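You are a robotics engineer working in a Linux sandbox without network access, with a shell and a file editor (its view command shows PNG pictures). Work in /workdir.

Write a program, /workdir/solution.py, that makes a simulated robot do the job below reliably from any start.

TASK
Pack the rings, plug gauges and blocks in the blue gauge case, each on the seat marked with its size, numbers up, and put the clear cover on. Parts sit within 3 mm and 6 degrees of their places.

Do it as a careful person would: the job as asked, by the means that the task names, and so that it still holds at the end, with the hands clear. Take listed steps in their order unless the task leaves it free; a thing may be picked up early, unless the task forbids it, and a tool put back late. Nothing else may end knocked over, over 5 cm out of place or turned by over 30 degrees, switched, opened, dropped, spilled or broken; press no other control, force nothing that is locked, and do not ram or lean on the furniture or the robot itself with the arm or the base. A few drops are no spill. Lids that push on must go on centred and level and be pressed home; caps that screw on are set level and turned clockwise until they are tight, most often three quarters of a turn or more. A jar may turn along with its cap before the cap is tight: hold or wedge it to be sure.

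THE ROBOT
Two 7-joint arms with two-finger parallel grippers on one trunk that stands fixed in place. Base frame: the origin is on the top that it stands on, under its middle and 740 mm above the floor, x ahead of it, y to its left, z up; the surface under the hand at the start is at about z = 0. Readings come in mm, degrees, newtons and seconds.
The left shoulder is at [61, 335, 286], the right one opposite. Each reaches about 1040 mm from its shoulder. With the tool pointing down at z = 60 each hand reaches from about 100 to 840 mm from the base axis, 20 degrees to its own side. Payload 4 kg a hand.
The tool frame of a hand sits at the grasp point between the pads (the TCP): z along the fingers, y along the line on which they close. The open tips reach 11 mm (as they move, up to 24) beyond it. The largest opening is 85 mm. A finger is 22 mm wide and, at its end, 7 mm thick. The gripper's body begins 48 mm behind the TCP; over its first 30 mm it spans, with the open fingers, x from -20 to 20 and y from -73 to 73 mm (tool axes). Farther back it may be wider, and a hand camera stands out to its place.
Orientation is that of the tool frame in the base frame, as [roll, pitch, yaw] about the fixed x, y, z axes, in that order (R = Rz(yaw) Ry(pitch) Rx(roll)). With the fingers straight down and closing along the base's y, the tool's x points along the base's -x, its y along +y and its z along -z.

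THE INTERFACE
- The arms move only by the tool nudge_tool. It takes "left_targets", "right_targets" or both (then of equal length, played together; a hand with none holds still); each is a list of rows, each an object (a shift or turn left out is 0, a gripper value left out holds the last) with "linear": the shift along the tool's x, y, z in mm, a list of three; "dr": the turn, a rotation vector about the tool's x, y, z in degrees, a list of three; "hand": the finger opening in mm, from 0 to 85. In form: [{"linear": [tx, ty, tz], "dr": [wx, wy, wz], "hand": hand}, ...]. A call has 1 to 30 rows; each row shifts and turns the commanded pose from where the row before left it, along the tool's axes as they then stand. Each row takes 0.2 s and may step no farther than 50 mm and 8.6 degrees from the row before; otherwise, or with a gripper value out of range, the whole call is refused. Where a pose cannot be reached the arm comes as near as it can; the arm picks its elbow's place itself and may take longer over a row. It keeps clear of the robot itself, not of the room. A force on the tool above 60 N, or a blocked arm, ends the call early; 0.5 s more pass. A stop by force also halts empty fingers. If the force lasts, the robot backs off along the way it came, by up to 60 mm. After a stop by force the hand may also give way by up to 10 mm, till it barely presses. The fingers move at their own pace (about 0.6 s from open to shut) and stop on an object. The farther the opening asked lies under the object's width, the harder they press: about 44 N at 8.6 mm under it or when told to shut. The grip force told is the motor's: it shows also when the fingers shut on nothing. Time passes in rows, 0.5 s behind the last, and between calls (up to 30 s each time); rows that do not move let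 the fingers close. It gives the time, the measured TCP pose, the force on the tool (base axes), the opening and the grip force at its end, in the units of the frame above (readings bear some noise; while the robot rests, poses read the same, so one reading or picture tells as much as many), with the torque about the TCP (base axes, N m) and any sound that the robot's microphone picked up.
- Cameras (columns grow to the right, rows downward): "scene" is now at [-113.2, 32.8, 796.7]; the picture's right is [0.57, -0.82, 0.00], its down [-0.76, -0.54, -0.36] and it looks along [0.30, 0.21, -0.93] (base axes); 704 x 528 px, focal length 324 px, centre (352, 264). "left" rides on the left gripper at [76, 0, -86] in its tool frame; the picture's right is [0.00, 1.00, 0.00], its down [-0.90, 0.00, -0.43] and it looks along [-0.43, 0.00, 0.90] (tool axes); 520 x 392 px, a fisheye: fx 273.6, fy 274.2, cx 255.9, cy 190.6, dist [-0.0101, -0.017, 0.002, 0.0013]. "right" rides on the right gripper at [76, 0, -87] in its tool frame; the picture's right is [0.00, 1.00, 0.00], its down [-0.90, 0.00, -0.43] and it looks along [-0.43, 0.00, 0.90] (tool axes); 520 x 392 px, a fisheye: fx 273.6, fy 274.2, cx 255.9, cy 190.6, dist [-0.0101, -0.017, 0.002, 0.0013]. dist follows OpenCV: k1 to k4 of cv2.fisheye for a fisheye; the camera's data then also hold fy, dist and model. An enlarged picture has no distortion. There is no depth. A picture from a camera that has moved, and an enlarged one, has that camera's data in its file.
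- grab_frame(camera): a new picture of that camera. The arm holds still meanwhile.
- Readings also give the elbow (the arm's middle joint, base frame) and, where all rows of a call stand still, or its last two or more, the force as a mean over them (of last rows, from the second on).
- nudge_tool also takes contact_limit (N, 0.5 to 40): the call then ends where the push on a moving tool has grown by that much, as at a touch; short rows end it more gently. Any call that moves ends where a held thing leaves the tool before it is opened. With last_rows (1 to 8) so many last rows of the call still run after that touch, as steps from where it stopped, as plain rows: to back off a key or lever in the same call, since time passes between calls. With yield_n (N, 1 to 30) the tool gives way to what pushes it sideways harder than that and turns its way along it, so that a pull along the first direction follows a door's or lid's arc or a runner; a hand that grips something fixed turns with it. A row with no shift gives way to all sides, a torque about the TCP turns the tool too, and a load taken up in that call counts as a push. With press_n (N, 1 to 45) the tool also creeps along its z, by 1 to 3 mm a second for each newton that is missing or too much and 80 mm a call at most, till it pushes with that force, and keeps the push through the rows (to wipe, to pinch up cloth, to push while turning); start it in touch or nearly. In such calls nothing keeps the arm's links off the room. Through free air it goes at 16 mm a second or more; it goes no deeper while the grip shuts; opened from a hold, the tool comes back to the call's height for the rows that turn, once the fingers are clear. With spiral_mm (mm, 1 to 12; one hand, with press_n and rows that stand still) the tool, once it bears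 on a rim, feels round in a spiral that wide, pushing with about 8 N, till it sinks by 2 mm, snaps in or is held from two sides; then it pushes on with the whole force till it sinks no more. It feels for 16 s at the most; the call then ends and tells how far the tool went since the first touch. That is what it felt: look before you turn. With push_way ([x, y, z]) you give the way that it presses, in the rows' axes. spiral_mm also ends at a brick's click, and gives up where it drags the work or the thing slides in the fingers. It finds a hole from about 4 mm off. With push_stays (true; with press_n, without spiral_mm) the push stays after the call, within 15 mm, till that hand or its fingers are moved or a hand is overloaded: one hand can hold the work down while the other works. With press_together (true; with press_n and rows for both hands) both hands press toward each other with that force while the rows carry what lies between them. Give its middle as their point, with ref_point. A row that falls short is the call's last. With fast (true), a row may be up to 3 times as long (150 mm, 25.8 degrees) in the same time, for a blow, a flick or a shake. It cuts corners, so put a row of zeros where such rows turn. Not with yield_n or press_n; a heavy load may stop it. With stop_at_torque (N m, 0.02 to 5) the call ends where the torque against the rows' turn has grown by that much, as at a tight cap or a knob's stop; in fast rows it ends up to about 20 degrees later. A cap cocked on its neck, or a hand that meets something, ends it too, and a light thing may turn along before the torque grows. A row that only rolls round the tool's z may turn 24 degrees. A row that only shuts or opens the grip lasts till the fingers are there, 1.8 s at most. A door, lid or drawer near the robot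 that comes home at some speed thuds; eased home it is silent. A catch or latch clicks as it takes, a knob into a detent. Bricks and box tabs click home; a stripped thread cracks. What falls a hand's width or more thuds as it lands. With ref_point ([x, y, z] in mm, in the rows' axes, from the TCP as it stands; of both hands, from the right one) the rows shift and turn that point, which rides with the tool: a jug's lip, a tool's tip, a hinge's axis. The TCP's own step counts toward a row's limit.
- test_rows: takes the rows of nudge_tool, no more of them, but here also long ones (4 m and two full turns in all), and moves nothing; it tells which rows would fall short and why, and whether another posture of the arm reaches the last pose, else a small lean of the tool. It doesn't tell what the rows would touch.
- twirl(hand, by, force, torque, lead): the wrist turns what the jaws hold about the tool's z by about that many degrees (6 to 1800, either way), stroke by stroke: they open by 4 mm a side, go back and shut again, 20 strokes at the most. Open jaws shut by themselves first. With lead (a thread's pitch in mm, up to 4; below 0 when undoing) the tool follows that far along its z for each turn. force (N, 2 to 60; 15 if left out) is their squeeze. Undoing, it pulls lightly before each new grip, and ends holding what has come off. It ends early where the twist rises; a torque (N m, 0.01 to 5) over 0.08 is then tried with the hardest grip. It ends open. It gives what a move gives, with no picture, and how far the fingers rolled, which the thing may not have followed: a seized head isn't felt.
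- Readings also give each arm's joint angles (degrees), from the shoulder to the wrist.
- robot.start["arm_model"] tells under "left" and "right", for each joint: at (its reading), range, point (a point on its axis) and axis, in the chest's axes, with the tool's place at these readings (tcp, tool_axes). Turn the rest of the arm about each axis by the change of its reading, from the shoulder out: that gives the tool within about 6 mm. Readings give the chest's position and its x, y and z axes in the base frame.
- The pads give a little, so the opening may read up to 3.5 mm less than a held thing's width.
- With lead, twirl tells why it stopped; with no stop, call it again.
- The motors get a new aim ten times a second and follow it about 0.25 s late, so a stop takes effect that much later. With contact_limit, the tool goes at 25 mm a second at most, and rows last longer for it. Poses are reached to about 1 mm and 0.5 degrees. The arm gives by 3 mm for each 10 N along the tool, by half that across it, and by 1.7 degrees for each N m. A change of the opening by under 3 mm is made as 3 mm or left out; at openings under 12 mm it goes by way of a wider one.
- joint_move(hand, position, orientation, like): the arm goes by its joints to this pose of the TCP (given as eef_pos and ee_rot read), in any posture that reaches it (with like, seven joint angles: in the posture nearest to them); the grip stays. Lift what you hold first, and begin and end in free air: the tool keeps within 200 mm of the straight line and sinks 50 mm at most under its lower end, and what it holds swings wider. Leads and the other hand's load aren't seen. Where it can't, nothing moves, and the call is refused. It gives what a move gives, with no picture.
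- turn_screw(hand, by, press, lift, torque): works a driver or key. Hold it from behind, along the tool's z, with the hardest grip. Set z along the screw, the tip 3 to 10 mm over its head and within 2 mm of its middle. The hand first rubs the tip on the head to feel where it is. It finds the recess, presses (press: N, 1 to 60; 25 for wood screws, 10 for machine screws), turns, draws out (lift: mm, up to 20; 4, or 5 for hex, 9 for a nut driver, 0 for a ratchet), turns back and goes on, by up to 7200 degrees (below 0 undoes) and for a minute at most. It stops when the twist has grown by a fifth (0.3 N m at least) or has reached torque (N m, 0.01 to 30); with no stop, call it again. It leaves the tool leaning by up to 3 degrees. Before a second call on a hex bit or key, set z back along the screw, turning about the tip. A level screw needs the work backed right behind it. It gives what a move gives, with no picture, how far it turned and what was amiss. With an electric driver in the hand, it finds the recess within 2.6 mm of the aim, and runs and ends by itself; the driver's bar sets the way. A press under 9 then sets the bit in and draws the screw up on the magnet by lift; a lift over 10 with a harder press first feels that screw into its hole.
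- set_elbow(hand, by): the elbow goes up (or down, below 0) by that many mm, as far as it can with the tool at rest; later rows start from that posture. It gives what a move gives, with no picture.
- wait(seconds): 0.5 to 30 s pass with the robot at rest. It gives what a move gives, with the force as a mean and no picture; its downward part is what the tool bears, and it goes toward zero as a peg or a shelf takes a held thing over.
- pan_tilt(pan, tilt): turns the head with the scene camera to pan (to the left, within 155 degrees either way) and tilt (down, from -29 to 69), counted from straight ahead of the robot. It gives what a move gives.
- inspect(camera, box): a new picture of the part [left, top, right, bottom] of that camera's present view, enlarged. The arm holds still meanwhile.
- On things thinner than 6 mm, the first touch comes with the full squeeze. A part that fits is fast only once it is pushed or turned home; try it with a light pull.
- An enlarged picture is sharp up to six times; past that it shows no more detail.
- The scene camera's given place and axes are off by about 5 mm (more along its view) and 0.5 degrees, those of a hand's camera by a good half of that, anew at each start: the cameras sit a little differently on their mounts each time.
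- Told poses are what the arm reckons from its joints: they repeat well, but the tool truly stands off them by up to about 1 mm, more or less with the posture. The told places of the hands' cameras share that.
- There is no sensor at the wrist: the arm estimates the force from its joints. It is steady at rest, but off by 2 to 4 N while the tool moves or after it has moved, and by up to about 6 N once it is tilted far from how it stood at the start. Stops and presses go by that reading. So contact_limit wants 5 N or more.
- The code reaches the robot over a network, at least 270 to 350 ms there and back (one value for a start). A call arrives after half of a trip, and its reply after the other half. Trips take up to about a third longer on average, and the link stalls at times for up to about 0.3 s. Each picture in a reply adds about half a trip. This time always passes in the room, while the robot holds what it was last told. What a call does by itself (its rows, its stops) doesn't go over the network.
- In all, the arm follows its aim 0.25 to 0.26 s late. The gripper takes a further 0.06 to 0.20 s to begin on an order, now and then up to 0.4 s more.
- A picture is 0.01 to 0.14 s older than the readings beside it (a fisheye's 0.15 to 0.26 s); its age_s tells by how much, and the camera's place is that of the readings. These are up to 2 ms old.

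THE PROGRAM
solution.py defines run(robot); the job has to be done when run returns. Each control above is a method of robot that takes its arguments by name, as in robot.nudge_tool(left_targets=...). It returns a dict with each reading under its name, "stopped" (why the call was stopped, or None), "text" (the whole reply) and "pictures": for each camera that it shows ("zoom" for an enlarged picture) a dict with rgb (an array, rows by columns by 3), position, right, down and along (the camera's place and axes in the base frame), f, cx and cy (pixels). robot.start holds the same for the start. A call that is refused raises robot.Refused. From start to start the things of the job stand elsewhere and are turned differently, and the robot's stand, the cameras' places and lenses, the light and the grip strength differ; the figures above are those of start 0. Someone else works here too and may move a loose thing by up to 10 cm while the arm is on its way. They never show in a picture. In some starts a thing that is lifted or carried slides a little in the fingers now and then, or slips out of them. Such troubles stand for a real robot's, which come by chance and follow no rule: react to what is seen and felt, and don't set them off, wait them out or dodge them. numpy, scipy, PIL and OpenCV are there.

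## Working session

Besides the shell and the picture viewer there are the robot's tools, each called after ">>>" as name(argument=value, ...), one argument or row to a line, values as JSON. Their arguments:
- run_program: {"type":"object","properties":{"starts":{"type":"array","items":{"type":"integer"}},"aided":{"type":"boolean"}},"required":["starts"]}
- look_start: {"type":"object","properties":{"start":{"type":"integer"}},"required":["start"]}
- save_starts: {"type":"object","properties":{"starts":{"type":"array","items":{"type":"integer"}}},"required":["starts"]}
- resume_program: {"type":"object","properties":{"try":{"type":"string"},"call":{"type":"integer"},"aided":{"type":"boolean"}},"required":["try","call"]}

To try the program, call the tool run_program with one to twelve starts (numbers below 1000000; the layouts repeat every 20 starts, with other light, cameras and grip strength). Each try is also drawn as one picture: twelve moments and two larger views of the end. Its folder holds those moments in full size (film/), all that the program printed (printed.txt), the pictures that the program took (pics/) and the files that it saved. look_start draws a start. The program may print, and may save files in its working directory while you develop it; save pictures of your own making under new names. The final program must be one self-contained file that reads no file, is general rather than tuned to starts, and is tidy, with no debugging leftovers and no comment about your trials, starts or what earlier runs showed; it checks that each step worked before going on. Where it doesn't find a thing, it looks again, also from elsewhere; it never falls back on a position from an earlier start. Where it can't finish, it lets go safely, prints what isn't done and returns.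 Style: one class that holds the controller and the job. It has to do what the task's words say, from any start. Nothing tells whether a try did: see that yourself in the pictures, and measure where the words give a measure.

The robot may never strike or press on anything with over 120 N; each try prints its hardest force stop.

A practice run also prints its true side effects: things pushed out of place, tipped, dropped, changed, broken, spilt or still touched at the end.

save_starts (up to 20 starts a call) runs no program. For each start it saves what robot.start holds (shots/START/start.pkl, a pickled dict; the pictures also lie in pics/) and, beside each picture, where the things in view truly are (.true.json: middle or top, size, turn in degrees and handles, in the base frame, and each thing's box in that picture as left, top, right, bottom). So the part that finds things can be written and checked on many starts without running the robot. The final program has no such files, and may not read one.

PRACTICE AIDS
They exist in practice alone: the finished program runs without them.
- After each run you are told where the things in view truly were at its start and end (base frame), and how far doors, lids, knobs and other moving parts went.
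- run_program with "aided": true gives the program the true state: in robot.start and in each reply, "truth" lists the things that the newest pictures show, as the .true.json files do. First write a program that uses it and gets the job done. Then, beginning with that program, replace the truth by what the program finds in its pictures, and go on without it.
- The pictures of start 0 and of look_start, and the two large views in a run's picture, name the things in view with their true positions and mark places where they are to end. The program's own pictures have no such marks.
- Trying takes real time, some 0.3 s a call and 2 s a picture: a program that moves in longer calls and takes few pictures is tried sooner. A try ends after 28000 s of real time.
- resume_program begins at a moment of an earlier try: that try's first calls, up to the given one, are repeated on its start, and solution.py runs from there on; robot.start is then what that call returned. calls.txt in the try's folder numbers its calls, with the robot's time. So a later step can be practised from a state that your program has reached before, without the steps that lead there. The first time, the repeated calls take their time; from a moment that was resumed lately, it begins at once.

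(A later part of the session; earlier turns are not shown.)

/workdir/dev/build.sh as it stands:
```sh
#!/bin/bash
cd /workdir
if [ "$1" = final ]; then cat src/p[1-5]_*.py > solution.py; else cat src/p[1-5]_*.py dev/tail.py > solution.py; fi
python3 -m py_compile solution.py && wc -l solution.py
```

```bash
cd /workdir; sed -n 1,330p src/p5_job.py
```

```text
class GaugePacker:
    """Moves the arms, keeps track of the things on the table and does the job.

    A step that does not work out raises RuntimeError; the job then takes stock and tries again."""

    def __init__(self, robot):
        self.robot, self.readings = robot, robot.start
        self.arms = {hand: arm_of(robot.start, hand) for hand in HANDS}
        self.aims = {hand: self.tool(hand) for hand in HANDS}
        self.gains = dict.fromkeys(HANDS + ("scene",), np.ones(3, np.float32))
        self.lenses = {hand: view_of(robot.start["pictures"][hand], np.eye(4), 1) for hand in HANDS}
        for hand, lens in self.lenses.items():
            lens.pose = inv(self.tool(hand)) @ lens.told
        self.mounts = {}  # for each calibrated camera, how it sits off its told pose
        self.numbers = {}  # for each plug size, its marking on the case
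        self.hand = None  # the hand at work, while the other is parked
        self.things, self.load, self.barred = [], None, []
        self.unseen = np.zeros((0, 3))

    # ------------------------------------------------------------ readings and plain moves

    def call(self, name, **arguments):
        reply = getattr(self.robot, name)(**arguments)
        if "left_eef_pos" in reply:
            self.readings = reply
        return reply

    def tool(self, hand=None):
        hand = hand or self.hand
        pose = shift(*self.readings[hand + "_eef_pos"])
        pose[:3, :3] = Rotation.from_euler("xyz", self.readings[hand + "_ee_rot"], degrees=True).as_matrix()
        return pose

    def joints(self, hand=None):
        return np.array(self.readings[(hand or self.hand) + "_joint angles"], float)

    def opening(self):
        return self.readings[self.hand + "_grip_width"]

    def is_near(self, hand, pose):
        distance, angle = apart(self.aims[hand], pose)
        return distance < 30 and angle < 10

    def play(self, poses, opening=None, **options):
        """Steps the working hand through the poses, and tells whether it got to the last."""
        rows = rows_of(self.aims[self.hand], poses, opening)
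        for first in range(0, len(rows), 30):
            reply = self.call("nudge_tool", **{self.hand + "_targets": rows[first:first + 30]}, **options)
            if reply["stopped"]:
                break
        distance, angle = apart(self.tool(), poses[-1])
        on_aim = distance < 2 and angle < 1.2 and not reply["stopped"]
        self.aims[self.hand] = poses[-1] if on_aim else self.tool()
        if self.load and self.opening() < self.load.width - 5:
            raise RuntimeError(f"the {self.load.thing.kind} slipped out of the fingers")
        return distance < 6 and angle < 3 and not reply["stopped"]

    def glide(self, poses, opening=None, step=45):
        """Goes through free air in straight lines, pausing at sharp corners and at the end."""
        corners = [self.aims[self.hand]] + list(poses)
        steps = []
        for before, corner, after in zip(corners, corners[1:], corners[2:] + [None]):
            steps += steps_along(before, [corner], step, 8.3)
            if after is None or unit((corner - before)[:3, 3]) @ unit((after - corner)[:3, 3]) < 0.6:
                steps.append(corner)
        if not self.play(steps, opening):
            raise RuntimeError(f"the {self.hand} hand did not get there ({self.readings['stopped'] or 'out of reach'})")

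    def feel(self, pose, limit, step=5):
        """Goes slowly to the pose, or till the hand meets something; tells whether it got there."""
        return self.play(steps_along(self.aims[self.hand], [pose], step, 1), contact_limit=limit)

    def set_fingers(self, opening):
        self.play([self.aims[self.hand]], opening)

    def verdict(self, hand, poses, opening):
        rows = rows_of(self.aims[hand], list(poses), opening)
        try:
            return self.call("test_rows", **{hand + "_targets": rows})["text"]
        except self.robot.Refused as refusal:
            return str(refusal)

    def can_follow(self, poses, opening):
        return "every row is in reach" in self.verdict(self.hand, poses, opening)

    def can_reach(self, hand, pose, opening):
        """Asks the robot whether some posture reaches the pose, and remembers it if none does."""
        verdict = self.verdict(hand, [pose], opening)
        if "every row is in reach" in verdict or "another posture of the arm reaches" in verdict:
            return True
        self.barred.append((hand, pose))
        return False

    # ------------------------------------------------------------ travel

    def obstacles(self, *leave_out):
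        return TRUNK + shapes(t for t in self.things if not among(t, leave_out))

    def cargo(self, opening):
        """Points on the hand and on what it holds, in the tool's frame."""
        points = [finger_points(round(opening)), WRIST_POINTS]
        if self.load:
            points.append(apply(self.load.pose, surface(solids_of(self.load.thing.kind, self.load.thing.size))))
        return np.vstack(points)

    def routes(self, goal, joints, opening):
        """Ways to the goal that clear everything, the lowest first; they swing the way the joints would."""
        start, now, cargo = self.aims[self.hand], self.joints(), self.cargo(opening)
        obstacles = self.obstacles() + [TABLE]

        def bottom(pose):
            return apply(pose, cargo)[:, 2].min()

        def gap(poses):
            return clearance(apply(np.array(poses), cargo), obstacles, 20).min()

        shares = np.linspace(0, 1, int(abs(joints - now).max() / 24) + 2)
        swing = [start, *forward(self.arms[self.hand], now + shares[:, None] * (joints - now))[0][1:-1], goal]
        needed = min(13, 0.85 * gap([start, goal]))
        distance, angle = apart(start, goal)
        if distance < 70 and angle < 20 and gap(steps_along(start, [goal], 15, 5)) > needed:
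            yield [goal]
        if lean(np.array(swing)).min() < 110:
            return
        for floor in (76, 97, 120, 170, 250):
            for bulge in (0, 130):
                heights = np.maximum(floor, bottom(start) + shares * (bottom(goal) - bottom(start)))
                route = [shift(bulge * np.sin(np.pi * share), 0, height - bottom(pose)) @ pose
                         for pose, share, height in zip(swing, shares, heights)]
                route = route[int(heights[0] < bottom(start) + 0.01):] + [goal] * int(heights[-1] > bottom(goal) + 0.01)
                if gap(steps_along(start, route, 25, 12)) > needed:
                    yield route

    def travel(self, goal, joints, opening=None, onward=()):
        """Brings the hand to the goal, in a posture from which it can go on through the onward poses."""
        widest = max(opening or 0, self.opening())
        for _, route in zip(range(2), self.routes(goal, joints, widest)):
            if self.can_follow(route + list(onward), opening):
                self.glide(route, opening)
                return True
        return self.swing_over(goal, joints, opening, onward)

    def swing_over(self, goal, joints, opening, onward):
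        """Travels by the joints, well above everything."""
        cargo = self.cargo(max(opening or 0, self.opening()))
        rise, high = (shift(z=max(0, 175 - apply(pose, cargo)[:, 2].min())) @ pose for pose in (self.aims[self.hand], goal))
        ways = steps_along(self.aims[self.hand], [rise], 20, 9) + steps_along(goal, [high], 20, 9)
        if clearance(apply(np.array(ways), cargo), self.obstacles(), 20).min() < 2 or not self.can_follow([rise], None):
            return False
        self.glide([rise])
        try:
            self.call("joint_move", hand=self.hand, position=high[:3, 3].tolist(), like=joints.tolist(),
                      orientation=Rotation.from_matrix(high[:3, :3]).as_euler("xyz", degrees=True).tolist())
        except self.robot.Refused:
            return False
        self.aims[self.hand] = self.tool()
        if not self.can_follow([goal, *onward], opening):
            return False
        self.glide([goal], opening)
        return True

    def park(self):
        """Takes the working hand out to its own side, where it looks down at that end of the table."""
        side = SIDE[self.hand]
        for x, y, z in ((400, 580, 320), (330, 620, 380)):
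            goal = shift(x, side * y, z) @ pointing_down(side * 140, 0)
            if self.travel(goal, posture(self.arms[self.hand], goal[None], 0)[0][0], None if self.load else 85):
                self.hand = None
                return
        raise RuntimeError(f"the {self.hand} arm found no way aside")

    def use(self, hand):
        if self.hand not in (None, hand):
            self.park()
        self.hand = hand

    # ------------------------------------------------------------ looking

    def look(self, camera=None, window=None):
        """A view of that camera or of the working hand's, enlarged if a window is given."""
        camera = camera or self.hand
        if window is None:
            picture = self.call("grab_frame", camera=camera)["pictures"][camera]
        else:
            picture = self.call("inspect", camera=camera, box=[int(edge) for edge in window])["pictures"]["zoom"]
        view = view_of(picture, self.mounts.get(camera, np.eye(4)), self.gains[camera])
        self.gains[camera] = view.gain
        view.accuracy = 0.016 if camera == "scene" else 0.006 if camera in self.mounts else 0.035
        view.screens = placed(np.eye(4), TRUNK, 4)
        for hand in HANDS:
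            if hand == camera:
                view.fingers = placed(self.tool(hand), finger_solids(self.readings[hand + "_grip_width"]))
                view.screens += links(self.arms[hand], self.joints(hand))[:1]
            else:
                view.screens += links(self.arms[hand], self.joints(hand))
        return view

    def close_up(self, points):
        """An enlarged view of these points by the working hand's camera."""
        lens = self.lenses[self.hand]
        pixels = project(changed(lens, pose=self.tool() @ lens.pose @ self.mounts.get(self.hand, np.eye(4))), points)
        limits = np.array(lens.rgb.shape[1::-1])
        half = np.clip(np.ptp(pixels, axis=0).max() / 2 + 12, 42, limits.min() / 2 - 1)
        middle = np.clip((pixels.min(0) + pixels.max(0)) / 2, half, limits - half)
        return self.look(window=np.r_[middle - half, middle + half])

    def all_of(self, kind, packed=None):
        return [t for t in self.things if t.kind == kind and packed in (None, t.packed)]

    def case(self):
        return self.all_of("case")[0]

    def platforms(self):
        return [s for s in shapes(self.all_of("case") + self.all_of("stand"), 0) if not s.round]

    def forget(self, thing):
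        self.things = [t for t in self.things if t is not thing]

    def take_stock(self, view):
        """Brings the list of things up to date with what the view shows."""
        packed, loose = [t for t in self.things if t.packed], [t for t in self.things if not t.packed]
        seated = [Record(kind=kind, size=size, pose=case.pose @ shift(*SEATS[kind, size]), packed=True, setbacks=0)
                  for case in self.all_of("case") for kind in PARTS for size in self.free_sizes(kind)]
        shown = []
        for new in sightings(view, FAMILIES[1:] if self.mounts else FAMILIES, self.platforms(), packed, seated):
            new.doubt = min(20, view.accuracy * norm(new.pose[:3, 3] - view.pose[:3, 3]) * max(1, 64 / new.seen) ** 2)
            new = right_way_round(view, new) if new.kind == "case" else new
            shown.append(self.merge(new, [t for t in loose if t.kind == new.kind and not among(t, shown)]))
        for thing in loose:
            if thing.kind not in ("case", "stand") and not among(thing, shown):
                blinds = shapes([t for t in packed + self.all_of("case") + self.all_of("stand") if t.kind != "cover"], 0)
                if is_gone(changed(view, screens=view.screens + blinds), thing, shown):
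                    self.forget(thing)
        blinds = changed(view, screens=placed(np.eye(4), view.screens, 22))
        sharp = norm(self.unseen - view.pose[:3, 3], axis=1) / view.focal[0] < 2.2
        self.unseen = self.unseen[~(sharp & in_sight(blinds, self.unseen, grow=8, margin=25))]

    def merge(self, new, twins):
        """Enters a sighting, as one of the twins if it is near enough; gives the entry."""
        old = min(twins, key=lambda t: norm(middle_of(t) - middle_of(new)), default=None)
        moved = old is None or norm(middle_of(old) - middle_of(new)) > old.doubt + new.doubt + 10
        if old is None or (moved and new.kind in PARTS):
            self.things.append(new)
            return new
        if new.doubt < 1.5 * old.doubt or new.packed or (moved and new.kind == "cover" and new.score > 0.6):
            if new.kind != "plug" or new.packed or grip_width("plug", old.size) != grip_width("plug", new.size):
                old.size = new.size
            old.pose, old.doubt, old.packed = new.pose, new.doubt, new.packed
        return old

    def survey(self):
        """Looks over the whole table with the head camera, with both arms out of the way."""
        for hand in HANDS if not self.things else filter(None, [self.hand]):
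            self.hand = hand
            self.park()
        x, y = np.meshgrid(np.arange(WORK_AREA[0] + 40, WORK_AREA[1], 40), np.arange(40 - WORK_AREA[2], WORK_AREA[2], 40))
        cells = np.c_[x.ravel(), y.ravel(), np.full(x.size, 15.0)]
        self.unseen = cells[clearance(cells, TRUNK) > 10]
        self.call("pan_tilt", pan=0, tilt=69)
        whole = self.look("scene")
        for y in (0, 330, -330):
            corners = project(whole, rectangle(400, 330, 0) + [270, y, 0])
            limits = whole.rgb.shape[1::-1]
            self.take_stock(self.look("scene", np.r_[corners.min(0).clip(0, limits), corners.max(0).clip(0, limits)]))
        for hand in HANDS:
            if not self.all_of("cover"):
                self.take_stock(self.look(hand))

    def vantage(self, point, distance, hands=HANDS, shun=()):
        """Brings a hand's camera to look at the point, not turned like the shunned poses; tells whether it did."""
        tools = np.array([shift(*point) @ pointing_down(yaw, tilt) @ shift(z=-distance)
                          for tilt in (0, 20, -20, 40, -40, 55) for yaw in range(0, 360, 20)])
        base = ((180 - lean(tools)) / 30) ** 2 + hand_cost(tools[:, None], 85, self.obstacles(), [TABLE])
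        for pose in shun:
            base += 8 * np.exp(-(norm(rotation_vector(inv(pose) @ tools), axis=1) / 55) ** 2)
        screens = placed(np.eye(4), TRUNK, 10)
        base += [np.inf if hidden(point_of(tool, 76, 0, -86), point[None], screens)[0] else 0 for tool in tools]
        options = []
        for hand in hands:
            costs, joints = self.reach_cost(hand, tools[:, None], self.obstacles())
            options += zip(base + costs + self.effort(hand, joints), [hand] * len(tools), tools, joints)
        for cost, hand, tool, joints in sorted(options, key=lambda option: option[0])[:5]:
            if np.isfinite(cost):
                self.use(hand)
                if self.travel(tool, joints, 85):
                    return True
                self.barred.append((hand, tool))
        return False

    def search(self, found, near):
        """Looks at the places that no picture has shown yet, nearest first, till found() is true."""
        for _ in range(12):
            if found() or not len(self.unseen):
                break
            spot = self.unseen[norm(self.unseen[:, :2] - near, axis=1).argmin()]
            self.unseen = self.unseen[norm(self.unseen - spot, axis=1) > 45]
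            if self.vantage(spot, 230):
                self.take_stock(self.look())
        return found()

    def calibrate(self):
        """Finds how the working hand's camera sits, from three views of the case."""
        views, cases, tools = [], [], []
        while len(views) < 3:
            if len(tools) > 5 or not self.vantage(point_of(self.case().pose, z=INSERT_TOP), 190, [self.hand], tools):
                raise RuntimeError(f"the {self.hand} camera got no good views of the case")
            tools.append(self.tool())
            view = self.look()
            case = fit([self.without_parts(view)], self.case(), [20, 20, 8, 1, 1, 4], 25)
            if (case.marks[0][:, 6] > 1).sum() >= 8:
                views.append(view)
                cases.append(case)
                self.learn_numbers(case.pose)
        self.mounts[self.hand], self.case().pose = camera_mount(views, cases)
        self.case().doubt = 0.5
        for view in views:
            self.take_stock(changed(view, pose=view.told @ self.mounts[self.hand], accuracy=0.006))

    def without_parts(self, view):
        """The view, knowing what is hidden by the parts that stand round or ride in the hand."""
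        solids = shapes([t for t in self.things if t.kind in PARTS], 0) + shapes([self.case()], 0)[2:]
        if self.load and self.load.thing.kind in PARTS:
            solids += placed(self.tool() @ self.load.pose, solids_of(self.load.thing.kind, self.load.thing.size), 2)
        return changed(view, screens=view.screens + solids)

    def learn_numbers(self, case_pose):
        """Keeps the markings of the plugs' seats, to compare the plugs' own numbers with."""
        labels = {size: case_pose @ shift(x, y, LABEL_TOP) for (kind, size), (x, y, _) in LABELS.items()
```

```bash
cd /workdir; sed -n 331,650p src/p5_job.py
```

```text
                  if kind == "plug" and size not in self.numbers}
        if labels:
            borders = {size: apply(pose, rectangle(15, 7.5, 0)) for size, pose in labels.items()}
            view = self.without_parts(self.close_up(np.vstack(list(borders.values()))))
            for size, pose in labels.items():
                text = glyphs(view, pose, 15, 7.5) if in_sight(view, borders[size], grow=2).all() else None
                if text is not None:
                    self.numbers[size] = text

    def read_number(self, plug):
        """The size that is printed on the plug, or None if it cannot be told."""
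        view = self.close_up(apply(plug.pose, outline_of("plug", plug.size)))
        sharp = max((settle(view, changed(plug, size=size), 4) for size in (None, 20)), key=lambda t: t.score)
        radius = grip_width("plug", sharp.size) / 2 - 0.8
        text = glyphs(view, sharp.pose @ shift(z=HEIGHT["plug"]), radius, radius, radius)
        if text is None or len(self.numbers) < 4:
            return None
        likeness = {size: max((text * model).sum(), (text[::-1, ::-1] * model).sum()) for size, model in self.numbers.items()}
        second, best = sorted(likeness, key=likeness.get)[-2:]
        return best if likeness[best] > 0.7 and likeness[best] - likeness[second] > 0.03 else None

    # ------------------------------------------------------------ planning

    def free_sizes(self, kind):
        return [size for part, size in SEATS if part == kind and all(t.size != size for t in self.all_of(kind, True))]

    def seat_of(self, thing):
        if thing.kind == "cover":
            return self.case().pose @ shift(z=BASE_TOP)
        sizes = self.free_sizes(thing.kind)
        return self.case().pose @ shift(*SEATS[thing.kind, thing.size if thing.size in sizes else sizes[0]])

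    def free_spot(self, thing):
        """A clear place on the table that both arms reach with ease."""
        x, y = np.meshgrid(np.arange(220, 580, 20), np.arange(-260, 261, 20))
        spots = np.c_[x.ravel(), y.ravel(), np.full(x.size, 10.0)]
        room = clearance(spots, self.obstacles(thing), 190 if thing.kind == "cover" else 90)
        return shift(*spots[(room - 0.08 * norm(spots[:, :2] - [390, 0], axis=1)).argmax(), :2])

    def effort(self, hand, joints):
        """A small cost for the time that it takes to get that arm into these postures."""
        return abs(joints - self.joints(hand)).max(1) / 250 + 1.5 * (self.hand not in (None, hand)) + (hand not in self.mounts)

    def reach_cost(self, hand, ways, obstacles):
        costs, joints = arm_cost(self.arms[hand], ways, obstacles)
        for other, pose in self.barred:
            if other == hand:
                alike = norm(rotation_vector(inv(pose) @ ways[:, 0]), axis=1) < 12
                costs[alike & (norm(ways[:, 0, :3, 3] - pose[:3, 3], axis=1) < 20)] = np.inf
        return costs, joints

    def surroundings(self, thing, pose):
        """What the hand has to avoid while the thing rests at that pose, and what the thing rests on."""
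        under = [t for t in self.all_of("case") + self.all_of("stand")
                 if pose[2, 3] > 13 and clearance(pose[None, :3, 3], shapes([t], 0))[0] < 12]
        posts = [s for s in shapes(under, 0) if s.round and norm((s.pose - pose)[:2, 3]) > 5 and thing.kind != "cover"]
        return self.obstacles(thing, *under) + posts, [TABLE] + [s for s in shapes(under, 0) if not s.round]

    def pick_options(self, thing, grip):
        """For each hand: the cost of each way to take the thing with this grip, with the joints and the opening."""
        obstacles, ground = self.surroundings(thing, thing.pose)
        tools = grip.poses @ grip.pose
        ways = tools[:, None] @ np.array([shift(z=-d) for d in (0, 20, CLOSE_BY, 90, STAND_OFF)])
        openings = grip.width + np.array([18, 9])
        costs = np.array([hand_cost(ways, opening, obstacles, ground) for opening in openings]) + [[0], [0.7]]
        lifts = shift(z=10) @ ways[:, :4] @ inv(grip.pose)
        gaps = clearance(apply(lifts, surface(solids_of(thing.kind, thing.size))), obstacles, 15).min((1, 2))
        resting = clearance(apply(thing.pose, surface(solids_of(thing.kind, thing.size))), obstacles, 15).min()
        common = costs.min(0) + np.where(gaps < min(4, resting - 1), np.inf, 0)
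        options = {}
        for hand in HANDS:
            reach, joints = self.reach_cost(hand, ways, obstacles)
            there = np.array([self.is_near(hand, pose) for pose in ways[:, -1]])
            options[hand] = common + reach + np.where(there, 0, 0.8 + self.effort(hand, joints)), joints, openings[costs.argmin(0)]
        return options

    def place_options(self, thing, goal, grip_pose, width, hands):
        """The thing's poses at the goal and, for each hand, the cost of each with its joints at the hover."""
        obstacles, ground = self.surroundings(thing, goal)
        poses = likenesses(thing.kind, goal)
        ways = np.array([shift(z=height) for height in (0, 20, 45, HOVER)]) @ (poses @ grip_pose)[:, None]
        common = hand_cost(ways, width + 10, obstacles, ground)
        options = {hand: self.reach_cost(hand, ways, obstacles) for hand in hands}
        return poses, {hand: (common + reach, joints) for hand, (reach, joints) in options.items()}

    def best_plan(self, thing, goal, limit):
        best = None
        own = placed(np.eye(4), solids_of(thing.kind, thing.size))
        for grip in grips(thing):
            if grip.cost > (best.cost if best else limit):
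                break
            if clearance(apply(grip.pose, self.cargo(grip.width + 9)), own, 10).min() < 2:
                continue
            poses, places = self.place_options(thing, goal, grip.pose, grip.width, HANDS)
            if not any(np.isfinite(costs).any() for costs, _ in places.values()):
                continue
            for hand, (costs, joints, openings) in self.pick_options(thing, grip).items():
                twist = abs(joints[:, None, 6] - places[hand][1][None, :, 6]) / 400
                totals = grip.cost + costs[:, None] + places[hand][0] + twist
                pick, place = np.unravel_index(totals.argmin(), totals.shape)
                if totals.min() < (best.cost if best else np.inf):
                    best = Record(cost=totals.min(), hand=hand, grip=grip, pose=grip.poses[pick], joints=joints[pick],
                                  opening=openings[pick], goal=poses[place])
        return best

    def plan(self, thing):
        """How to get the thing to its seat, or else to a place from where that can be done."""
        for direct in (True, False):
            for _ in range(8):
                goal = self.seat_of(thing) if direct else self.free_spot(thing)
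                plan = self.best_plan(thing, goal, 4 if direct else np.inf)
                if plan is None:
                    break
                plan.direct = direct
                if self.hand not in (None, plan.hand) or all(
                        self.can_reach(plan.hand, pose @ plan.grip.pose, plan.opening) for pose in (plan.pose, plan.goal)):
                    return plan
        raise RuntimeError(f"no arm can take the {thing.kind} where it is")

    # ------------------------------------------------------------ taking

    def follow(self, thing, view):
        """The thing as the view shows it, even if it has been moved."""
        before = list(self.things)
        self.take_stock(view)
        if among(thing, self.things):
            return thing
        fresh = [t for t in self.all_of(thing.kind, False) if not among(t, before)]
        if not fresh:
            raise RuntimeError(f"the {thing.kind} is no longer where it was")
        return min(fresh, key=lambda t: norm(middle_of(t) - middle_of(thing)))

    def line_up(self, thing):
        """Brings a hand to stand off from the thing, checks what and where it is, and gives the plan for it."""
        checked = False
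        for _ in range(9):
            plan = self.plan(thing)
            if self.hand != plan.hand or plan.hand not in self.mounts:
                self.use(plan.hand)
                if plan.hand not in self.mounts:
                    self.calibrate()
                checked = False
                continue
            tool = plan.pose @ plan.grip.pose
            stand_off = tool @ shift(z=-STAND_OFF)
            if checked and self.is_near(self.hand, stand_off):
                return thing, plan
            if not self.travel(stand_off, plan.joints, plan.opening, [tool]):
                self.barred.append((self.hand, tool))
                continue
            thing = self.follow(thing, self.look())
            if thing.kind == "plug":
                thing.size = self.read_number(thing)
            sizes = self.free_sizes(thing.kind)
            thing.size = sizes[0] if len(sizes) == 1 else thing.size
            checked = thing.kind == "cover" or thing.size in sizes
            if not checked:
                self.barred.append((self.hand, tool))
        raise RuntimeError(f"could not line up on the {thing.kind}")

    def take(self, thing):
        """Grips and lifts the thing; tells whether it can go straight to its seat."""
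        thing, plan = self.line_up(thing)
        thing.pose = plan.pose
        tool = plan.pose @ plan.grip.pose
        self.glide([tool @ shift(z=-STAND_OFF), tool @ shift(z=-CLOSE_BY)], plan.opening)
        seen = settle(self.look(), thing, 6)
        if seen.score < 0.5 or apart(seen.pose, thing.pose)[0] > 5:
            raise RuntimeError(f"the {thing.kind} has moved")
        thing.pose = seen.pose
        tool = seen.pose @ plan.grip.pose
        self.glide([tool @ shift(z=8 - CLOSE_BY)])
        if not self.feel(tool, 9):
            raise RuntimeError(f"the fingers met something on their way round the {thing.kind}")
        self.set_fingers(0)
        if not -4.5 < self.opening() - plan.grip.width < 2:
            raise RuntimeError(f"the fingers did not close on the {thing.kind}")
        self.forget(thing)
        self.load = Record(thing=thing, width=plan.grip.width, pose=inv(self.tool()) @ thing.pose)
        self.load.pose[1, 3] = 0
        self.held(self.look(), [2, 1.5, LOCKED, LOCKED, LOCKED, LOCKED], 3)
        lifted = shift(z=10) @ self.aims[self.hand]
        self.glide([lifted, lifted @ shift(z=-60)], step=25)
        return plan.direct

    def held(self, view, spread, reach):
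        """The thing in the hand as the view shows it; spread is along and about the tool's axes."""
        return fit([view], changed(self.load.thing, pose=self.tool() @ self.load.pose), spread, reach, self.tool())

    # ------------------------------------------------------------ setting down

    def carry(self, goal):
        """Brings the load to hover over the goal; gives its pose there, or None if the arm cannot do it."""
        for _ in range(5):
            grip = inv(self.load.pose)
            poses, options = self.place_options(self.load.thing, goal, grip, self.load.width, [self.hand])
            costs, joints = options[self.hand]
            best = (costs + self.effort(self.hand, joints)).argmin()
            if not np.isfinite(costs[best]):
                break
            tool = poses[best] @ grip
            if self.travel(shift(z=HOVER) @ tool, joints[best], onward=[tool]):
                return poses[best]
            self.barred.append((self.hand, tool))
        return None

    def check_load(self, view):
        """Finds how the load sits in the fingers now."""
        swing = 1.5 if self.load.thing.kind == "cover" else LOCKED
        seen = self.held(view, [2, 1.5, LOCKED, swing, swing, swing], 3)
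        if seen.score < 0.6 or abs((inv(self.tool()) @ seen.pose - self.load.pose)[0, 3]) > 1.5:
            seen = self.held(view, [2, 1, 8, swing, 3, swing], 10)
        self.load.pose = inv(self.tool()) @ seen.pose

    def insert(self, seat):
        """Lowers the load into the seat that it hovers over."""
        thing, case = self.load.thing, self.case()
        in_case, depth = inv(case.pose) @ seat, ENGAGEMENT[thing.kind]
        for attempt in range(4):
            view = self.look()
            self.check_load(view)
            seen = fit([self.without_parts(view)], case, [1.5, 1.5, 0.5, LOCKED, LOCKED, 0.3], 3)
            tool = seen.pose @ in_case @ inv(self.load.pose)
            self.glide([shift(z=depth + 30) @ tool, shift(z=depth + 6) @ tool], step=25)
            self.feel(shift(z=-1.2) @ tool, 10, 3)
            if self.tool()[2, 3] - tool[2, 3] > 0.4 * depth and attempt:
                self.play([self.aims[self.hand]] * 3, press_n=10, spiral_mm=4, push_way=(-self.tool()[2, :3]).tolist())
            if self.tool()[2, 3] - tool[2, 3] < 0.4 * depth:
                return seen.pose @ in_case
            self.glide([shift(z=HOVER) @ tool], step=25)
        raise RuntimeError(f"the {thing.kind} does not go into its seat")

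    def let_go(self, pose):
        """Opens the fingers round the load, which rests at that pose, and draws the hand up."""
        thing, width, self.load = self.load.thing, self.load.width, None
        thing.pose, thing.doubt = pose, 1.5
        self.set_fingers(width + 10)
        self.glide([shift(z=HOVER) @ self.aims[self.hand]], step=25)
        self.things.append(thing)
        return thing

    def set_aside(self):
        """Stands the load on a clear place of the table."""
        spot = self.carry(self.free_spot(self.load.thing))
        if spot is None:
            raise RuntimeError(f"found no place to set the {self.load.thing.kind} down")
        self.check_load(self.look())
        tool = spot @ inv(self.load.pose)
        self.glide([shift(z=15) @ tool], step=25)
        self.feel(shift(z=-2) @ tool, 8, 3)
        self.let_go(spot)

    def pack(self, thing):
        """Takes the thing to its seat, or at least nearer to it."""
        seat = self.carry(self.seat_of(self.load.thing)) if self.take(thing) else None
        if seat is None:
            return self.set_aside()
        thing = self.let_go(self.insert(seat))
        seen = fit([self.look()], thing, [3, 3, 0.5, LOCKED, LOCKED, 2], 5)
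        thing.packed = seen.score > 0.5 and apart(seen.pose, thing.pose)[0] < 2.5
        if not thing.packed:
            raise RuntimeError(f"the {thing.kind} does not sit in its seat")

    # ------------------------------------------------------------ the job

    def missing(self):
        wanted = {"case": 1, "cover": 1, "stand": 1, "block": 2, "plug": 4, "ring": 3}
        return [kind for kind, count in wanted.items() if len(self.all_of(kind)) < count]

    def next_thing(self):
        """The loose thing to deal with next: the cover once every seat is filled."""
        kinds = [kind for kind in PARTS if self.free_sizes(kind)] or ["cover"]
        if not all(self.all_of(kind, False) for kind in kinds):
            self.survey()
            self.search(lambda: all(self.all_of(kind, False) for kind in kinds), (300, 0))
        shoulder = (60, 330 * SIDE.get(self.hand, 0))
        return min((t for kind in kinds for t in self.all_of(kind, False)), default=None,
                   key=lambda t: (t.setbacks // 2, kinds.index(t.kind), norm(t.pose[:2, 3] - shoulder)))

    def recover(self):
        """After a setback: frees the hand, backs it off and looks again."""
        if self.hand is None:
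            return
        if self.load and self.opening() > self.load.width - 5:
            return self.set_aside()
        self.load = None
        self.set_fingers(max(self.opening(), 30) if self.opening() < 5 else self.opening() + 8 if self.opening() < 77 else 85)
        height = self.tool()[2, 3]
        if height < 170:
            self.glide([self.aims[self.hand] @ shift(z=height - 190)], step=25)
        self.take_stock(self.look())

    def run(self):
        self.survey()
        self.search(lambda: not self.missing(), (300, 0))
        for _ in range(30):
            if not self.all_of("case") or self.all_of("cover", True):
                break
            thing = None
            try:
                thing = self.next_thing()
                if thing is None:
                    break
                self.pack(thing)
            except RuntimeError as setback:
                print(f"Trying again: {setback}.")
                if thing:
                    thing.setbacks += 1
                self.recover()
        if self.hand:
            self.park()
        left = [f"{kind} {size}" for kind in PARTS for size in self.free_sizes(kind)]
        left += [] if self.all_of("cover", True) else ["the cover"]
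        print("Not done: " + ", ".join(left) if left else "All gauges are packed and the cover is on.")


def run(robot):
    GaugePacker(robot).run()
```

```bash
cd /workdir; cat dev/tail.py; cat dev/replay.py; cat dev/fits.py; cat dev/t_scene.py
```

```text
# ======================= development logging =======================
import pickle, time, traceback


def brief(pose):
    return f"{np.round(pose[:3, 3], 1).tolist()} r{np.round(rotation_vector(pose), 1).tolist()}"


class Dev(GaugePacker):
    def __init__(self, robot):
        super().__init__(robot)
        self.log, self.truth, self.file = [], [], open("dev.txt", "w")
        JOB[:] = [self]
        self.keep("start", {}, robot.start)

    def say(self, *a):
        print(f"[{len(self.log) - 1} {self.readings['clock']:.0f}s]", *a, file=self.file, flush=True)

    def keep(self, name, args, reply):
        slim = dict(reply)
        slim["pictures"] = {k: {a: b for a, b in p.items() if a != "rgb"} for k, p in (reply.get("pictures") or {}).items()}
        self.log.append((name, args, slim))

    def call(self, name, **a):
        try:
            r = super().call(name, **a)
        except self.robot.Refused as e:
            self.log.append((name, a, str(e)))
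            self.say("REFUSED", name, e)
            raise
        self.keep(name, a, r)
        if r.get("truth") and name == "grab_frame":
            self.truth = r["truth"]
        if r.get("stopped"):
            self.say("  stopped:", r["stopped"][:110])
        if name == "test_rows" and "every row" not in r["text"]:
            self.say("  test:", r["text"][:230].replace("\n", " "))
        if name == "joint_move":
            self.say("  joint_move", np.round(a["like"]), np.round(self.joints()))
        if "sound" in r.get("text", "").lower() or "thud" in r.get("text", ""):
            self.say("  SOUND", [l for l in r["text"].split("\n") if "ound" in l or "thud" in l])
        return r

    def true_of(self, thing, pose):
        name = {"ring": "setting ring", "plug": "plug gauge", "block": "length block", "cover": "dust cover", "case": "gauge case"}[thing.kind]
        mid = point_of(pose, z={"case": 24}.get(thing.kind) or HEIGHT[thing.kind] / 2)
        c = [t for t in self.truth if t["name"] == name]
        if not c:
            return ""
        t = min(c, key=lambda t: norm(t["centre"] - mid))
        return f"TRUE-EST {np.round(t['centre'] - mid, 1).tolist()} tilt {t['tilt']} (est {lean(pose):.1f})" + (
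            f" dyaw {(t['yaw'] - heading(pose) + 90) % 180 - 90:.1f}" if thing.kind in ("block", "cover", "case") else "")

    def list(self):
        return " ".join(f"{t.kind[:2]}{t.size or ''}{'*' * int(t.packed)}({t.pose[0, 3]:.0f},{t.pose[1, 3]:.0f}{',%.0f' % t.pose[2, 3] if abs(t.pose[2, 3]) > 1 and not t.packed else ''}{' lying' * int(lean(t.pose) > 30)})" for t in self.things if not t.packed)

    def survey(self):
        super().survey(); self.say("survey", self.list())

    def search(self, found, near):
        n = len(self.log); r = super().search(found, near)
        if len(self.log) > n: self.say("search", r, self.list())
        return r

    def calibrate(self):
        super().calibrate(); self.say("calibrated", self.hand, brief(self.mounts[self.hand]), "case", brief(self.case().pose), list(self.numbers))

    def line_up(self, thing):
        self.say("==", thing.kind, thing.size, np.round(thing.pose[:3, 3]))
        thing, p = super().line_up(thing)
        self.say(f"lined up {thing.kind} {thing.size} {p.hand} tilt {180 - lean(p.grip.pose):.0f} cost {p.cost:.1f} direct {p.direct}", np.round(thing.pose[:3, 3], 1), self.true_of(thing, thing.pose), np.round(self.joints()))
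        return thing, p

    def read_number(self, plug):
        r = super().read_number(plug); self.say("  read", r); return r

    def held(self, view, spread, reach):
        r = super().held(view, spread, reach)
        now = inv(self.tool()) @ r.pose
        self.say(f"  held s{r.score:.2f} n{r.seen} w{self.opening():.1f} d", np.round((now - self.load.pose)[:3, 3], 1), np.round(rotation_vector(now @ inv(self.load.pose)), 1), self.true_of(r, r.pose))
        return r

    def insert(self, seat):
        r = super().insert(seat)
        self.say("  inserted; foot-seat", np.round((self.tool() @ self.load.pose)[:3, 3] - r[:3, 3], 1), "seat shift", np.round(r[:3, 3] - seat[:3, 3], 1), "F", self.readings[self.hand + "_wrist_force"])
        return r

    def pack(self, thing):
        try:
            super().pack(thing)
            t = self.things[-1]
            self.say("  done", t.packed, self.true_of(t, t.pose))
        except RuntimeError as e:
            self.say("SETBACK", e); raise

    def recover(self):
        super().recover(); self.say("recovered", self.list())
        self.count = getattr(self, "count", 0) + 1
        if self.count >= 5: raise ValueError("too many setbacks")


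plain_fit = fit


def fit(views, thing, *a, **k):
    import sys
    r = plain_fit(views, thing, *a, **k)
    f = sys._getframe(1)
    who = f.f_code.co_name if f.f_code.co_name != "settle" else f.f_back.f_code.co_name
    if who in ("insert", "pack", "take") and JOB:
        JOB[0].say(f"  fit {who} {r.kind} s{r.score:.2f} n{r.seen} labels {(r.marks[0][:, 6] > 1).sum() // 2} moved", brief(inv(thing.pose) @ r.pose))
    return r


JOB = []


def run(robot):
    job, t0 = Dev(robot), time.time()
    try:
        job.run()
    except Exception:
        job.say(traceback.format_exc()); print(traceback.format_exc()[-600:])
    job.say(f"end; real {time.time() - t0:.0f}s cpu {time.process_time():.0f}s")
    pickle.dump(job.log, open("log.pkl", "wb"))
"""replay(run, upto) -> job object driven by a logged run; fits are recorded in FITS as (call, views, result)"""
import glob,pickle,os,sys
SRC=''.join(open(f).read() for f in sorted(glob.glob('/workdir/src/p[1-5]_*.py')))
class End(BaseException): pass
def load(run, own=False):
    d=glob.glob(f'/workdir/runs/{run}*')[0]
    G={}
    exec(compile(open(d+'/solution.py').read() if own else SRC+open('/workdir/dev/tail.py').read(),'sol','exec'),G)
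    import cv2
    log=pickle.load(open(d+'/log.pkl','rb'))
    files=sorted(f for f in glob.glob(d+'/pics/*.png') if not os.path.basename(f).startswith('000'))
    k=0
    for i,(n,a,r) in enumerate(log):
        if isinstance(r,str): continue
        for c,p in r['pictures'].items():
            if i==0: p['file']=f'{d}/pics/000_{c}.png'
            else: p['file']=files[k]; k+=1
    class R:
        class Refused(Exception): pass
        def __init__(s): s.i=0; s.start=s.full(log[0][2]); s.upto=len(log)-1
        def full(s,r):
            r=dict(r); r['pictures']={c:{**p,'rgb':cv2.imread(p['file'])[...,::-1]} for c,p in r['pictures'].items()}; return r
        def __getattr__(s,name):
            def f(**a):
                s.i+=1
                if s.i>s.upto: raise End('end')
                if log[s.i][0]!=name: raise End(f'diverged at {s.i}: {name} vs {log[s.i][0]}')
                if isinstance(log[s.i][2],str): raise s.Refused(log[s.i][2])
                return s.full(log[s.i][2])
            return f
    return G,R(),log
def replay(run,upto=None,own=False,since=0):
    os.chdir('/tmp'); G,r,log=load(run,own)
    if upto: r.upto=upto
    fits=[]; fit0=G['fit']
    def fit(views,thing,*a,**k):
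        out=fit0(views,thing,*a,**k)
        if r.i>=since: fits.append((r.i,views,thing,out,a,sys._getframe(1).f_code.co_name+'<'+sys._getframe(2).f_code.co_name))
        return out
    G['fit']=fit
    job=G['Dev'](r)
    try: job.run()
    except End as e: print(e)
    G['fit']=fit0
    return G,job,fits,log
def show(G,view,res,zoom=3,size=130,k=0):
    import numpy as np,cv2
    m=res.marks[k]; px=G['project'](view,G['apply'](res.pose,m[:,:3])); e=G['misses'](view,m,res.pose)
    allpx=G['silhouette'](view,res); c=(allpx.max(0)+allpx.min(0))/2
    if res.kind in('case','cover'): zoom,size,c=1,520,np.array([260,196])
    M=np.array([[zoom,0,zoom*(size/2-c[0])],[0,zoom,zoom*(size/2-c[1])]],float)
    img=cv2.warpAffine(np.clip(view.rgb,0,255).astype(np.uint8),M,(int(zoom*size),)*2,flags=cv2.INTER_CUBIC)
    for p,mm,ee in zip(px,m,e):
        a=M@np.r_[p,1]; b=M@np.r_[p-ee*mm[3:5],1]
        cv2.circle(img,tuple(np.int32(a)),1,(255,0,255) if mm[6] else (0,0,255),-1)
        if mm[6] and abs(ee)>0.8: cv2.line(img,tuple(np.int32(a)),tuple(np.int32(b)),(255,255,0),1)
    cv2.putText(img,f'{res.kind}{res.size} s{res.score:.2f} n{res.seen}',(4,14),0,0.5,(255,255,0),1)
    return img
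def sheet(imgs,path='/workdir/pics/a.png',cols=4,size=390):
    import numpy as np,cv2
    imgs=[cv2.resize(i,(size,size*i.shape[0]//i.shape[1]),interpolation=cv2.INTER_AREA) for i in imgs]
    h=max(i.shape[0] for i in imgs)
    out=np.zeros((h*-(-len(imgs)//cols),size*min(cols,len(imgs)),3),np.uint8)
    for k,i in enumerate(imgs): out[k//cols*h:k//cols*h+i.shape[0],k%cols*size:k%cols*size+size]=i
    cv2.imwrite(path,out[...,::-1])
import sys; from replay import *
run=sys.argv[1]; calls=[int(c) for c in sys.argv[2].split(',')]; kind=sys.argv[3] if len(sys.argv)>3 else 'any'
G,job,fits,log=replay(run,max(calls),own=len(sys.argv)<5,since=min(calls))
sel=[f for f in fits if f[0] in calls and (kind=='any' and 'explain' not in f[5] and f[2].kind!='case' or f[2].kind==kind)]
sel=[f for k,f in enumerate(sel) if kind!='any' or k==0 or sel[k-1][0]!=f[0]]
for f in sel: print(f[0],f[5],f[2].kind,f[3].size,round(f[3].score,2),f[3].seen)
def z(f):
    import numpy as np
    s=np.ptp(G['silhouette'](f[1][0],f[3]),axis=0).max()*1.35
    return show(G,f[1][0],f[3],390/s,s)
sheet([z(f) for f in sel[:12]])
from lib import *
for n in (1,3,4,8,12,14):
    d=f'/workdir/runs/009_start{n}/'; st0=pickle.load(open(d+'start.pkl','rb')); st=pickle.load(open(d+'st.pkl','rb'))
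    truth=layout(n); screens=TRUNK+[s for h in HANDS for s in links(arm_of(st0,h),st[h+'_joint angles'])]
    got=set()
    for f in ('scl','scr','l','r'):
        v=view_of(pic(d+f+'.pkl'),np.eye(4),np.ones(3,np.float32))
        if f in 'lr':
            h={'l':'left','r':'right'}[f]; v.fingers=placed(tool_of(st,h),finger_solids(85)); v.screens=TRUNK
        else: v.screens=screens
        v.accuracy=0.016 if len(f)>1 else 0.035; t=time.time(); found=sightings(v,FAMILIES,[],[],[]); t=time.time()-t
        res=compare(found,truth)
        got|={id(r[2]) for r in res if not r[0]}
        print(n,f,f'{t:.2f}s',' '.join(f'{x.kind[0]}{x.score*100:.0f}' for x in found),[r[1] for r in res if r[0]])
        cv2.imwrite(f'/tmp/v_{n}_{f}.png',draw(v,found)[...,::-1])
    print('   missing',[(t.kind,t.pose[:2,3]) for t in truth if id(t) not in got])
```

```bash
cd /workdir; dev/build.sh
```

```text
1582 solution.py
```

>>> run_program(
  starts=[2],
  aided=true,
)

```text
start 2: the program ran to its end; ended at 281 s after 208 calls; force stops 0; side effects: none; picture: runs/012_start2/film.png
truly, at the start (base frame, mm): setting ring middle [534.0, -193.0, 8.0], turned -68.0 degrees; setting ring middle [401.0, 9.0, 8.0], turned -88.0 degrees; setting ring middle [313.0, -8.0, 8.0], turned 127.0 degrees; plug gauge middle [488.0, -51.0, 31.0], turned -143.0 degrees; plug gauge middle [127.0, 25.0, 31.0], turned -143.0 degrees; plug gauge middle [358.0, -167.0, 31.0], turned 168.0 degrees; plug gauge middle [305.0, -289.0, 31.0], turned -75.0 degrees; length block middle [147.0, -148.0, 10.0], turned -94.0 degrees; length block middle [129.0, 113.0, 10.0], turned 19.0 degrees; dust cover middle [378.0, 517.0, 51.0], turned -162.0 degrees; gauge case middle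 [335.0, 200.0, 24.0], turned 90.0 degrees; plug gauge stand middle [230.0, -65.0, 11.0], turned 90.0 degrees
truly, at the end (base frame, mm): setting ring middle [534.0, -193.0, 8.0], turned -68.0 degrees; setting ring middle [401.0, 9.0, 8.0], turned -88.0 degrees; setting ring middle [313.0, -8.0, 8.0], turned 127.0 degrees; plug gauge middle [267.0, 122.0, 51.0], turned -101.0 degrees; plug gauge middle [267.0, 174.0, 51.0], turned -127.0 degrees; plug gauge middle [267.0, 226.0, 51.0], turned 89.0 degrees; plug gauge middle [305.0, -289.0, 31.0], turned -75.0 degrees; length block middle [320.0, 145.0, 39.0], turned 90.0 degrees; length block middle [319.0, 246.0, 39.0], turned 90.0 degrees; dust cover middle [378.0, 517.0, 51.0], turned -162.0 degrees; plug gauge stand middle [230.0, -65.0, 11.0], turned 90.0 degrees; drill middle [197.0, -833.0, 56.0], turned 90.0 degrees
Trying again: the block slipped out of the fingers.
Trying again: the block slipped out of the fingers.
Trying again: the plug is no longer where it was.
Trying again: the plug is no longer where it was.
Trying again: the plug has moved.
      ~~~~~~~~~^^^^^^^
  File "solution.py", line 1306, in take
    raise RuntimeError(f"the {thing.kind} has moved")
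RuntimeError: the plug has moved

During handling of the above exception, another exception occurred:

Traceback (most recent call last):
  File "solution.py", line 1578, in run
    job.run()
    ~~~~~~~^^
  File "solution.py", line 1446, in run
    self.recover()
    ~~~~~~~~~~~~^^
  File "solution.py", line 1556, in recover
    if self.count >= 5: raise ValueError("too many setbacks")
                        ^^^^^^^^^^^^^^^^^^^^^^^^^^^^^^^^^^^^^
ValueError: too many setbacks
```

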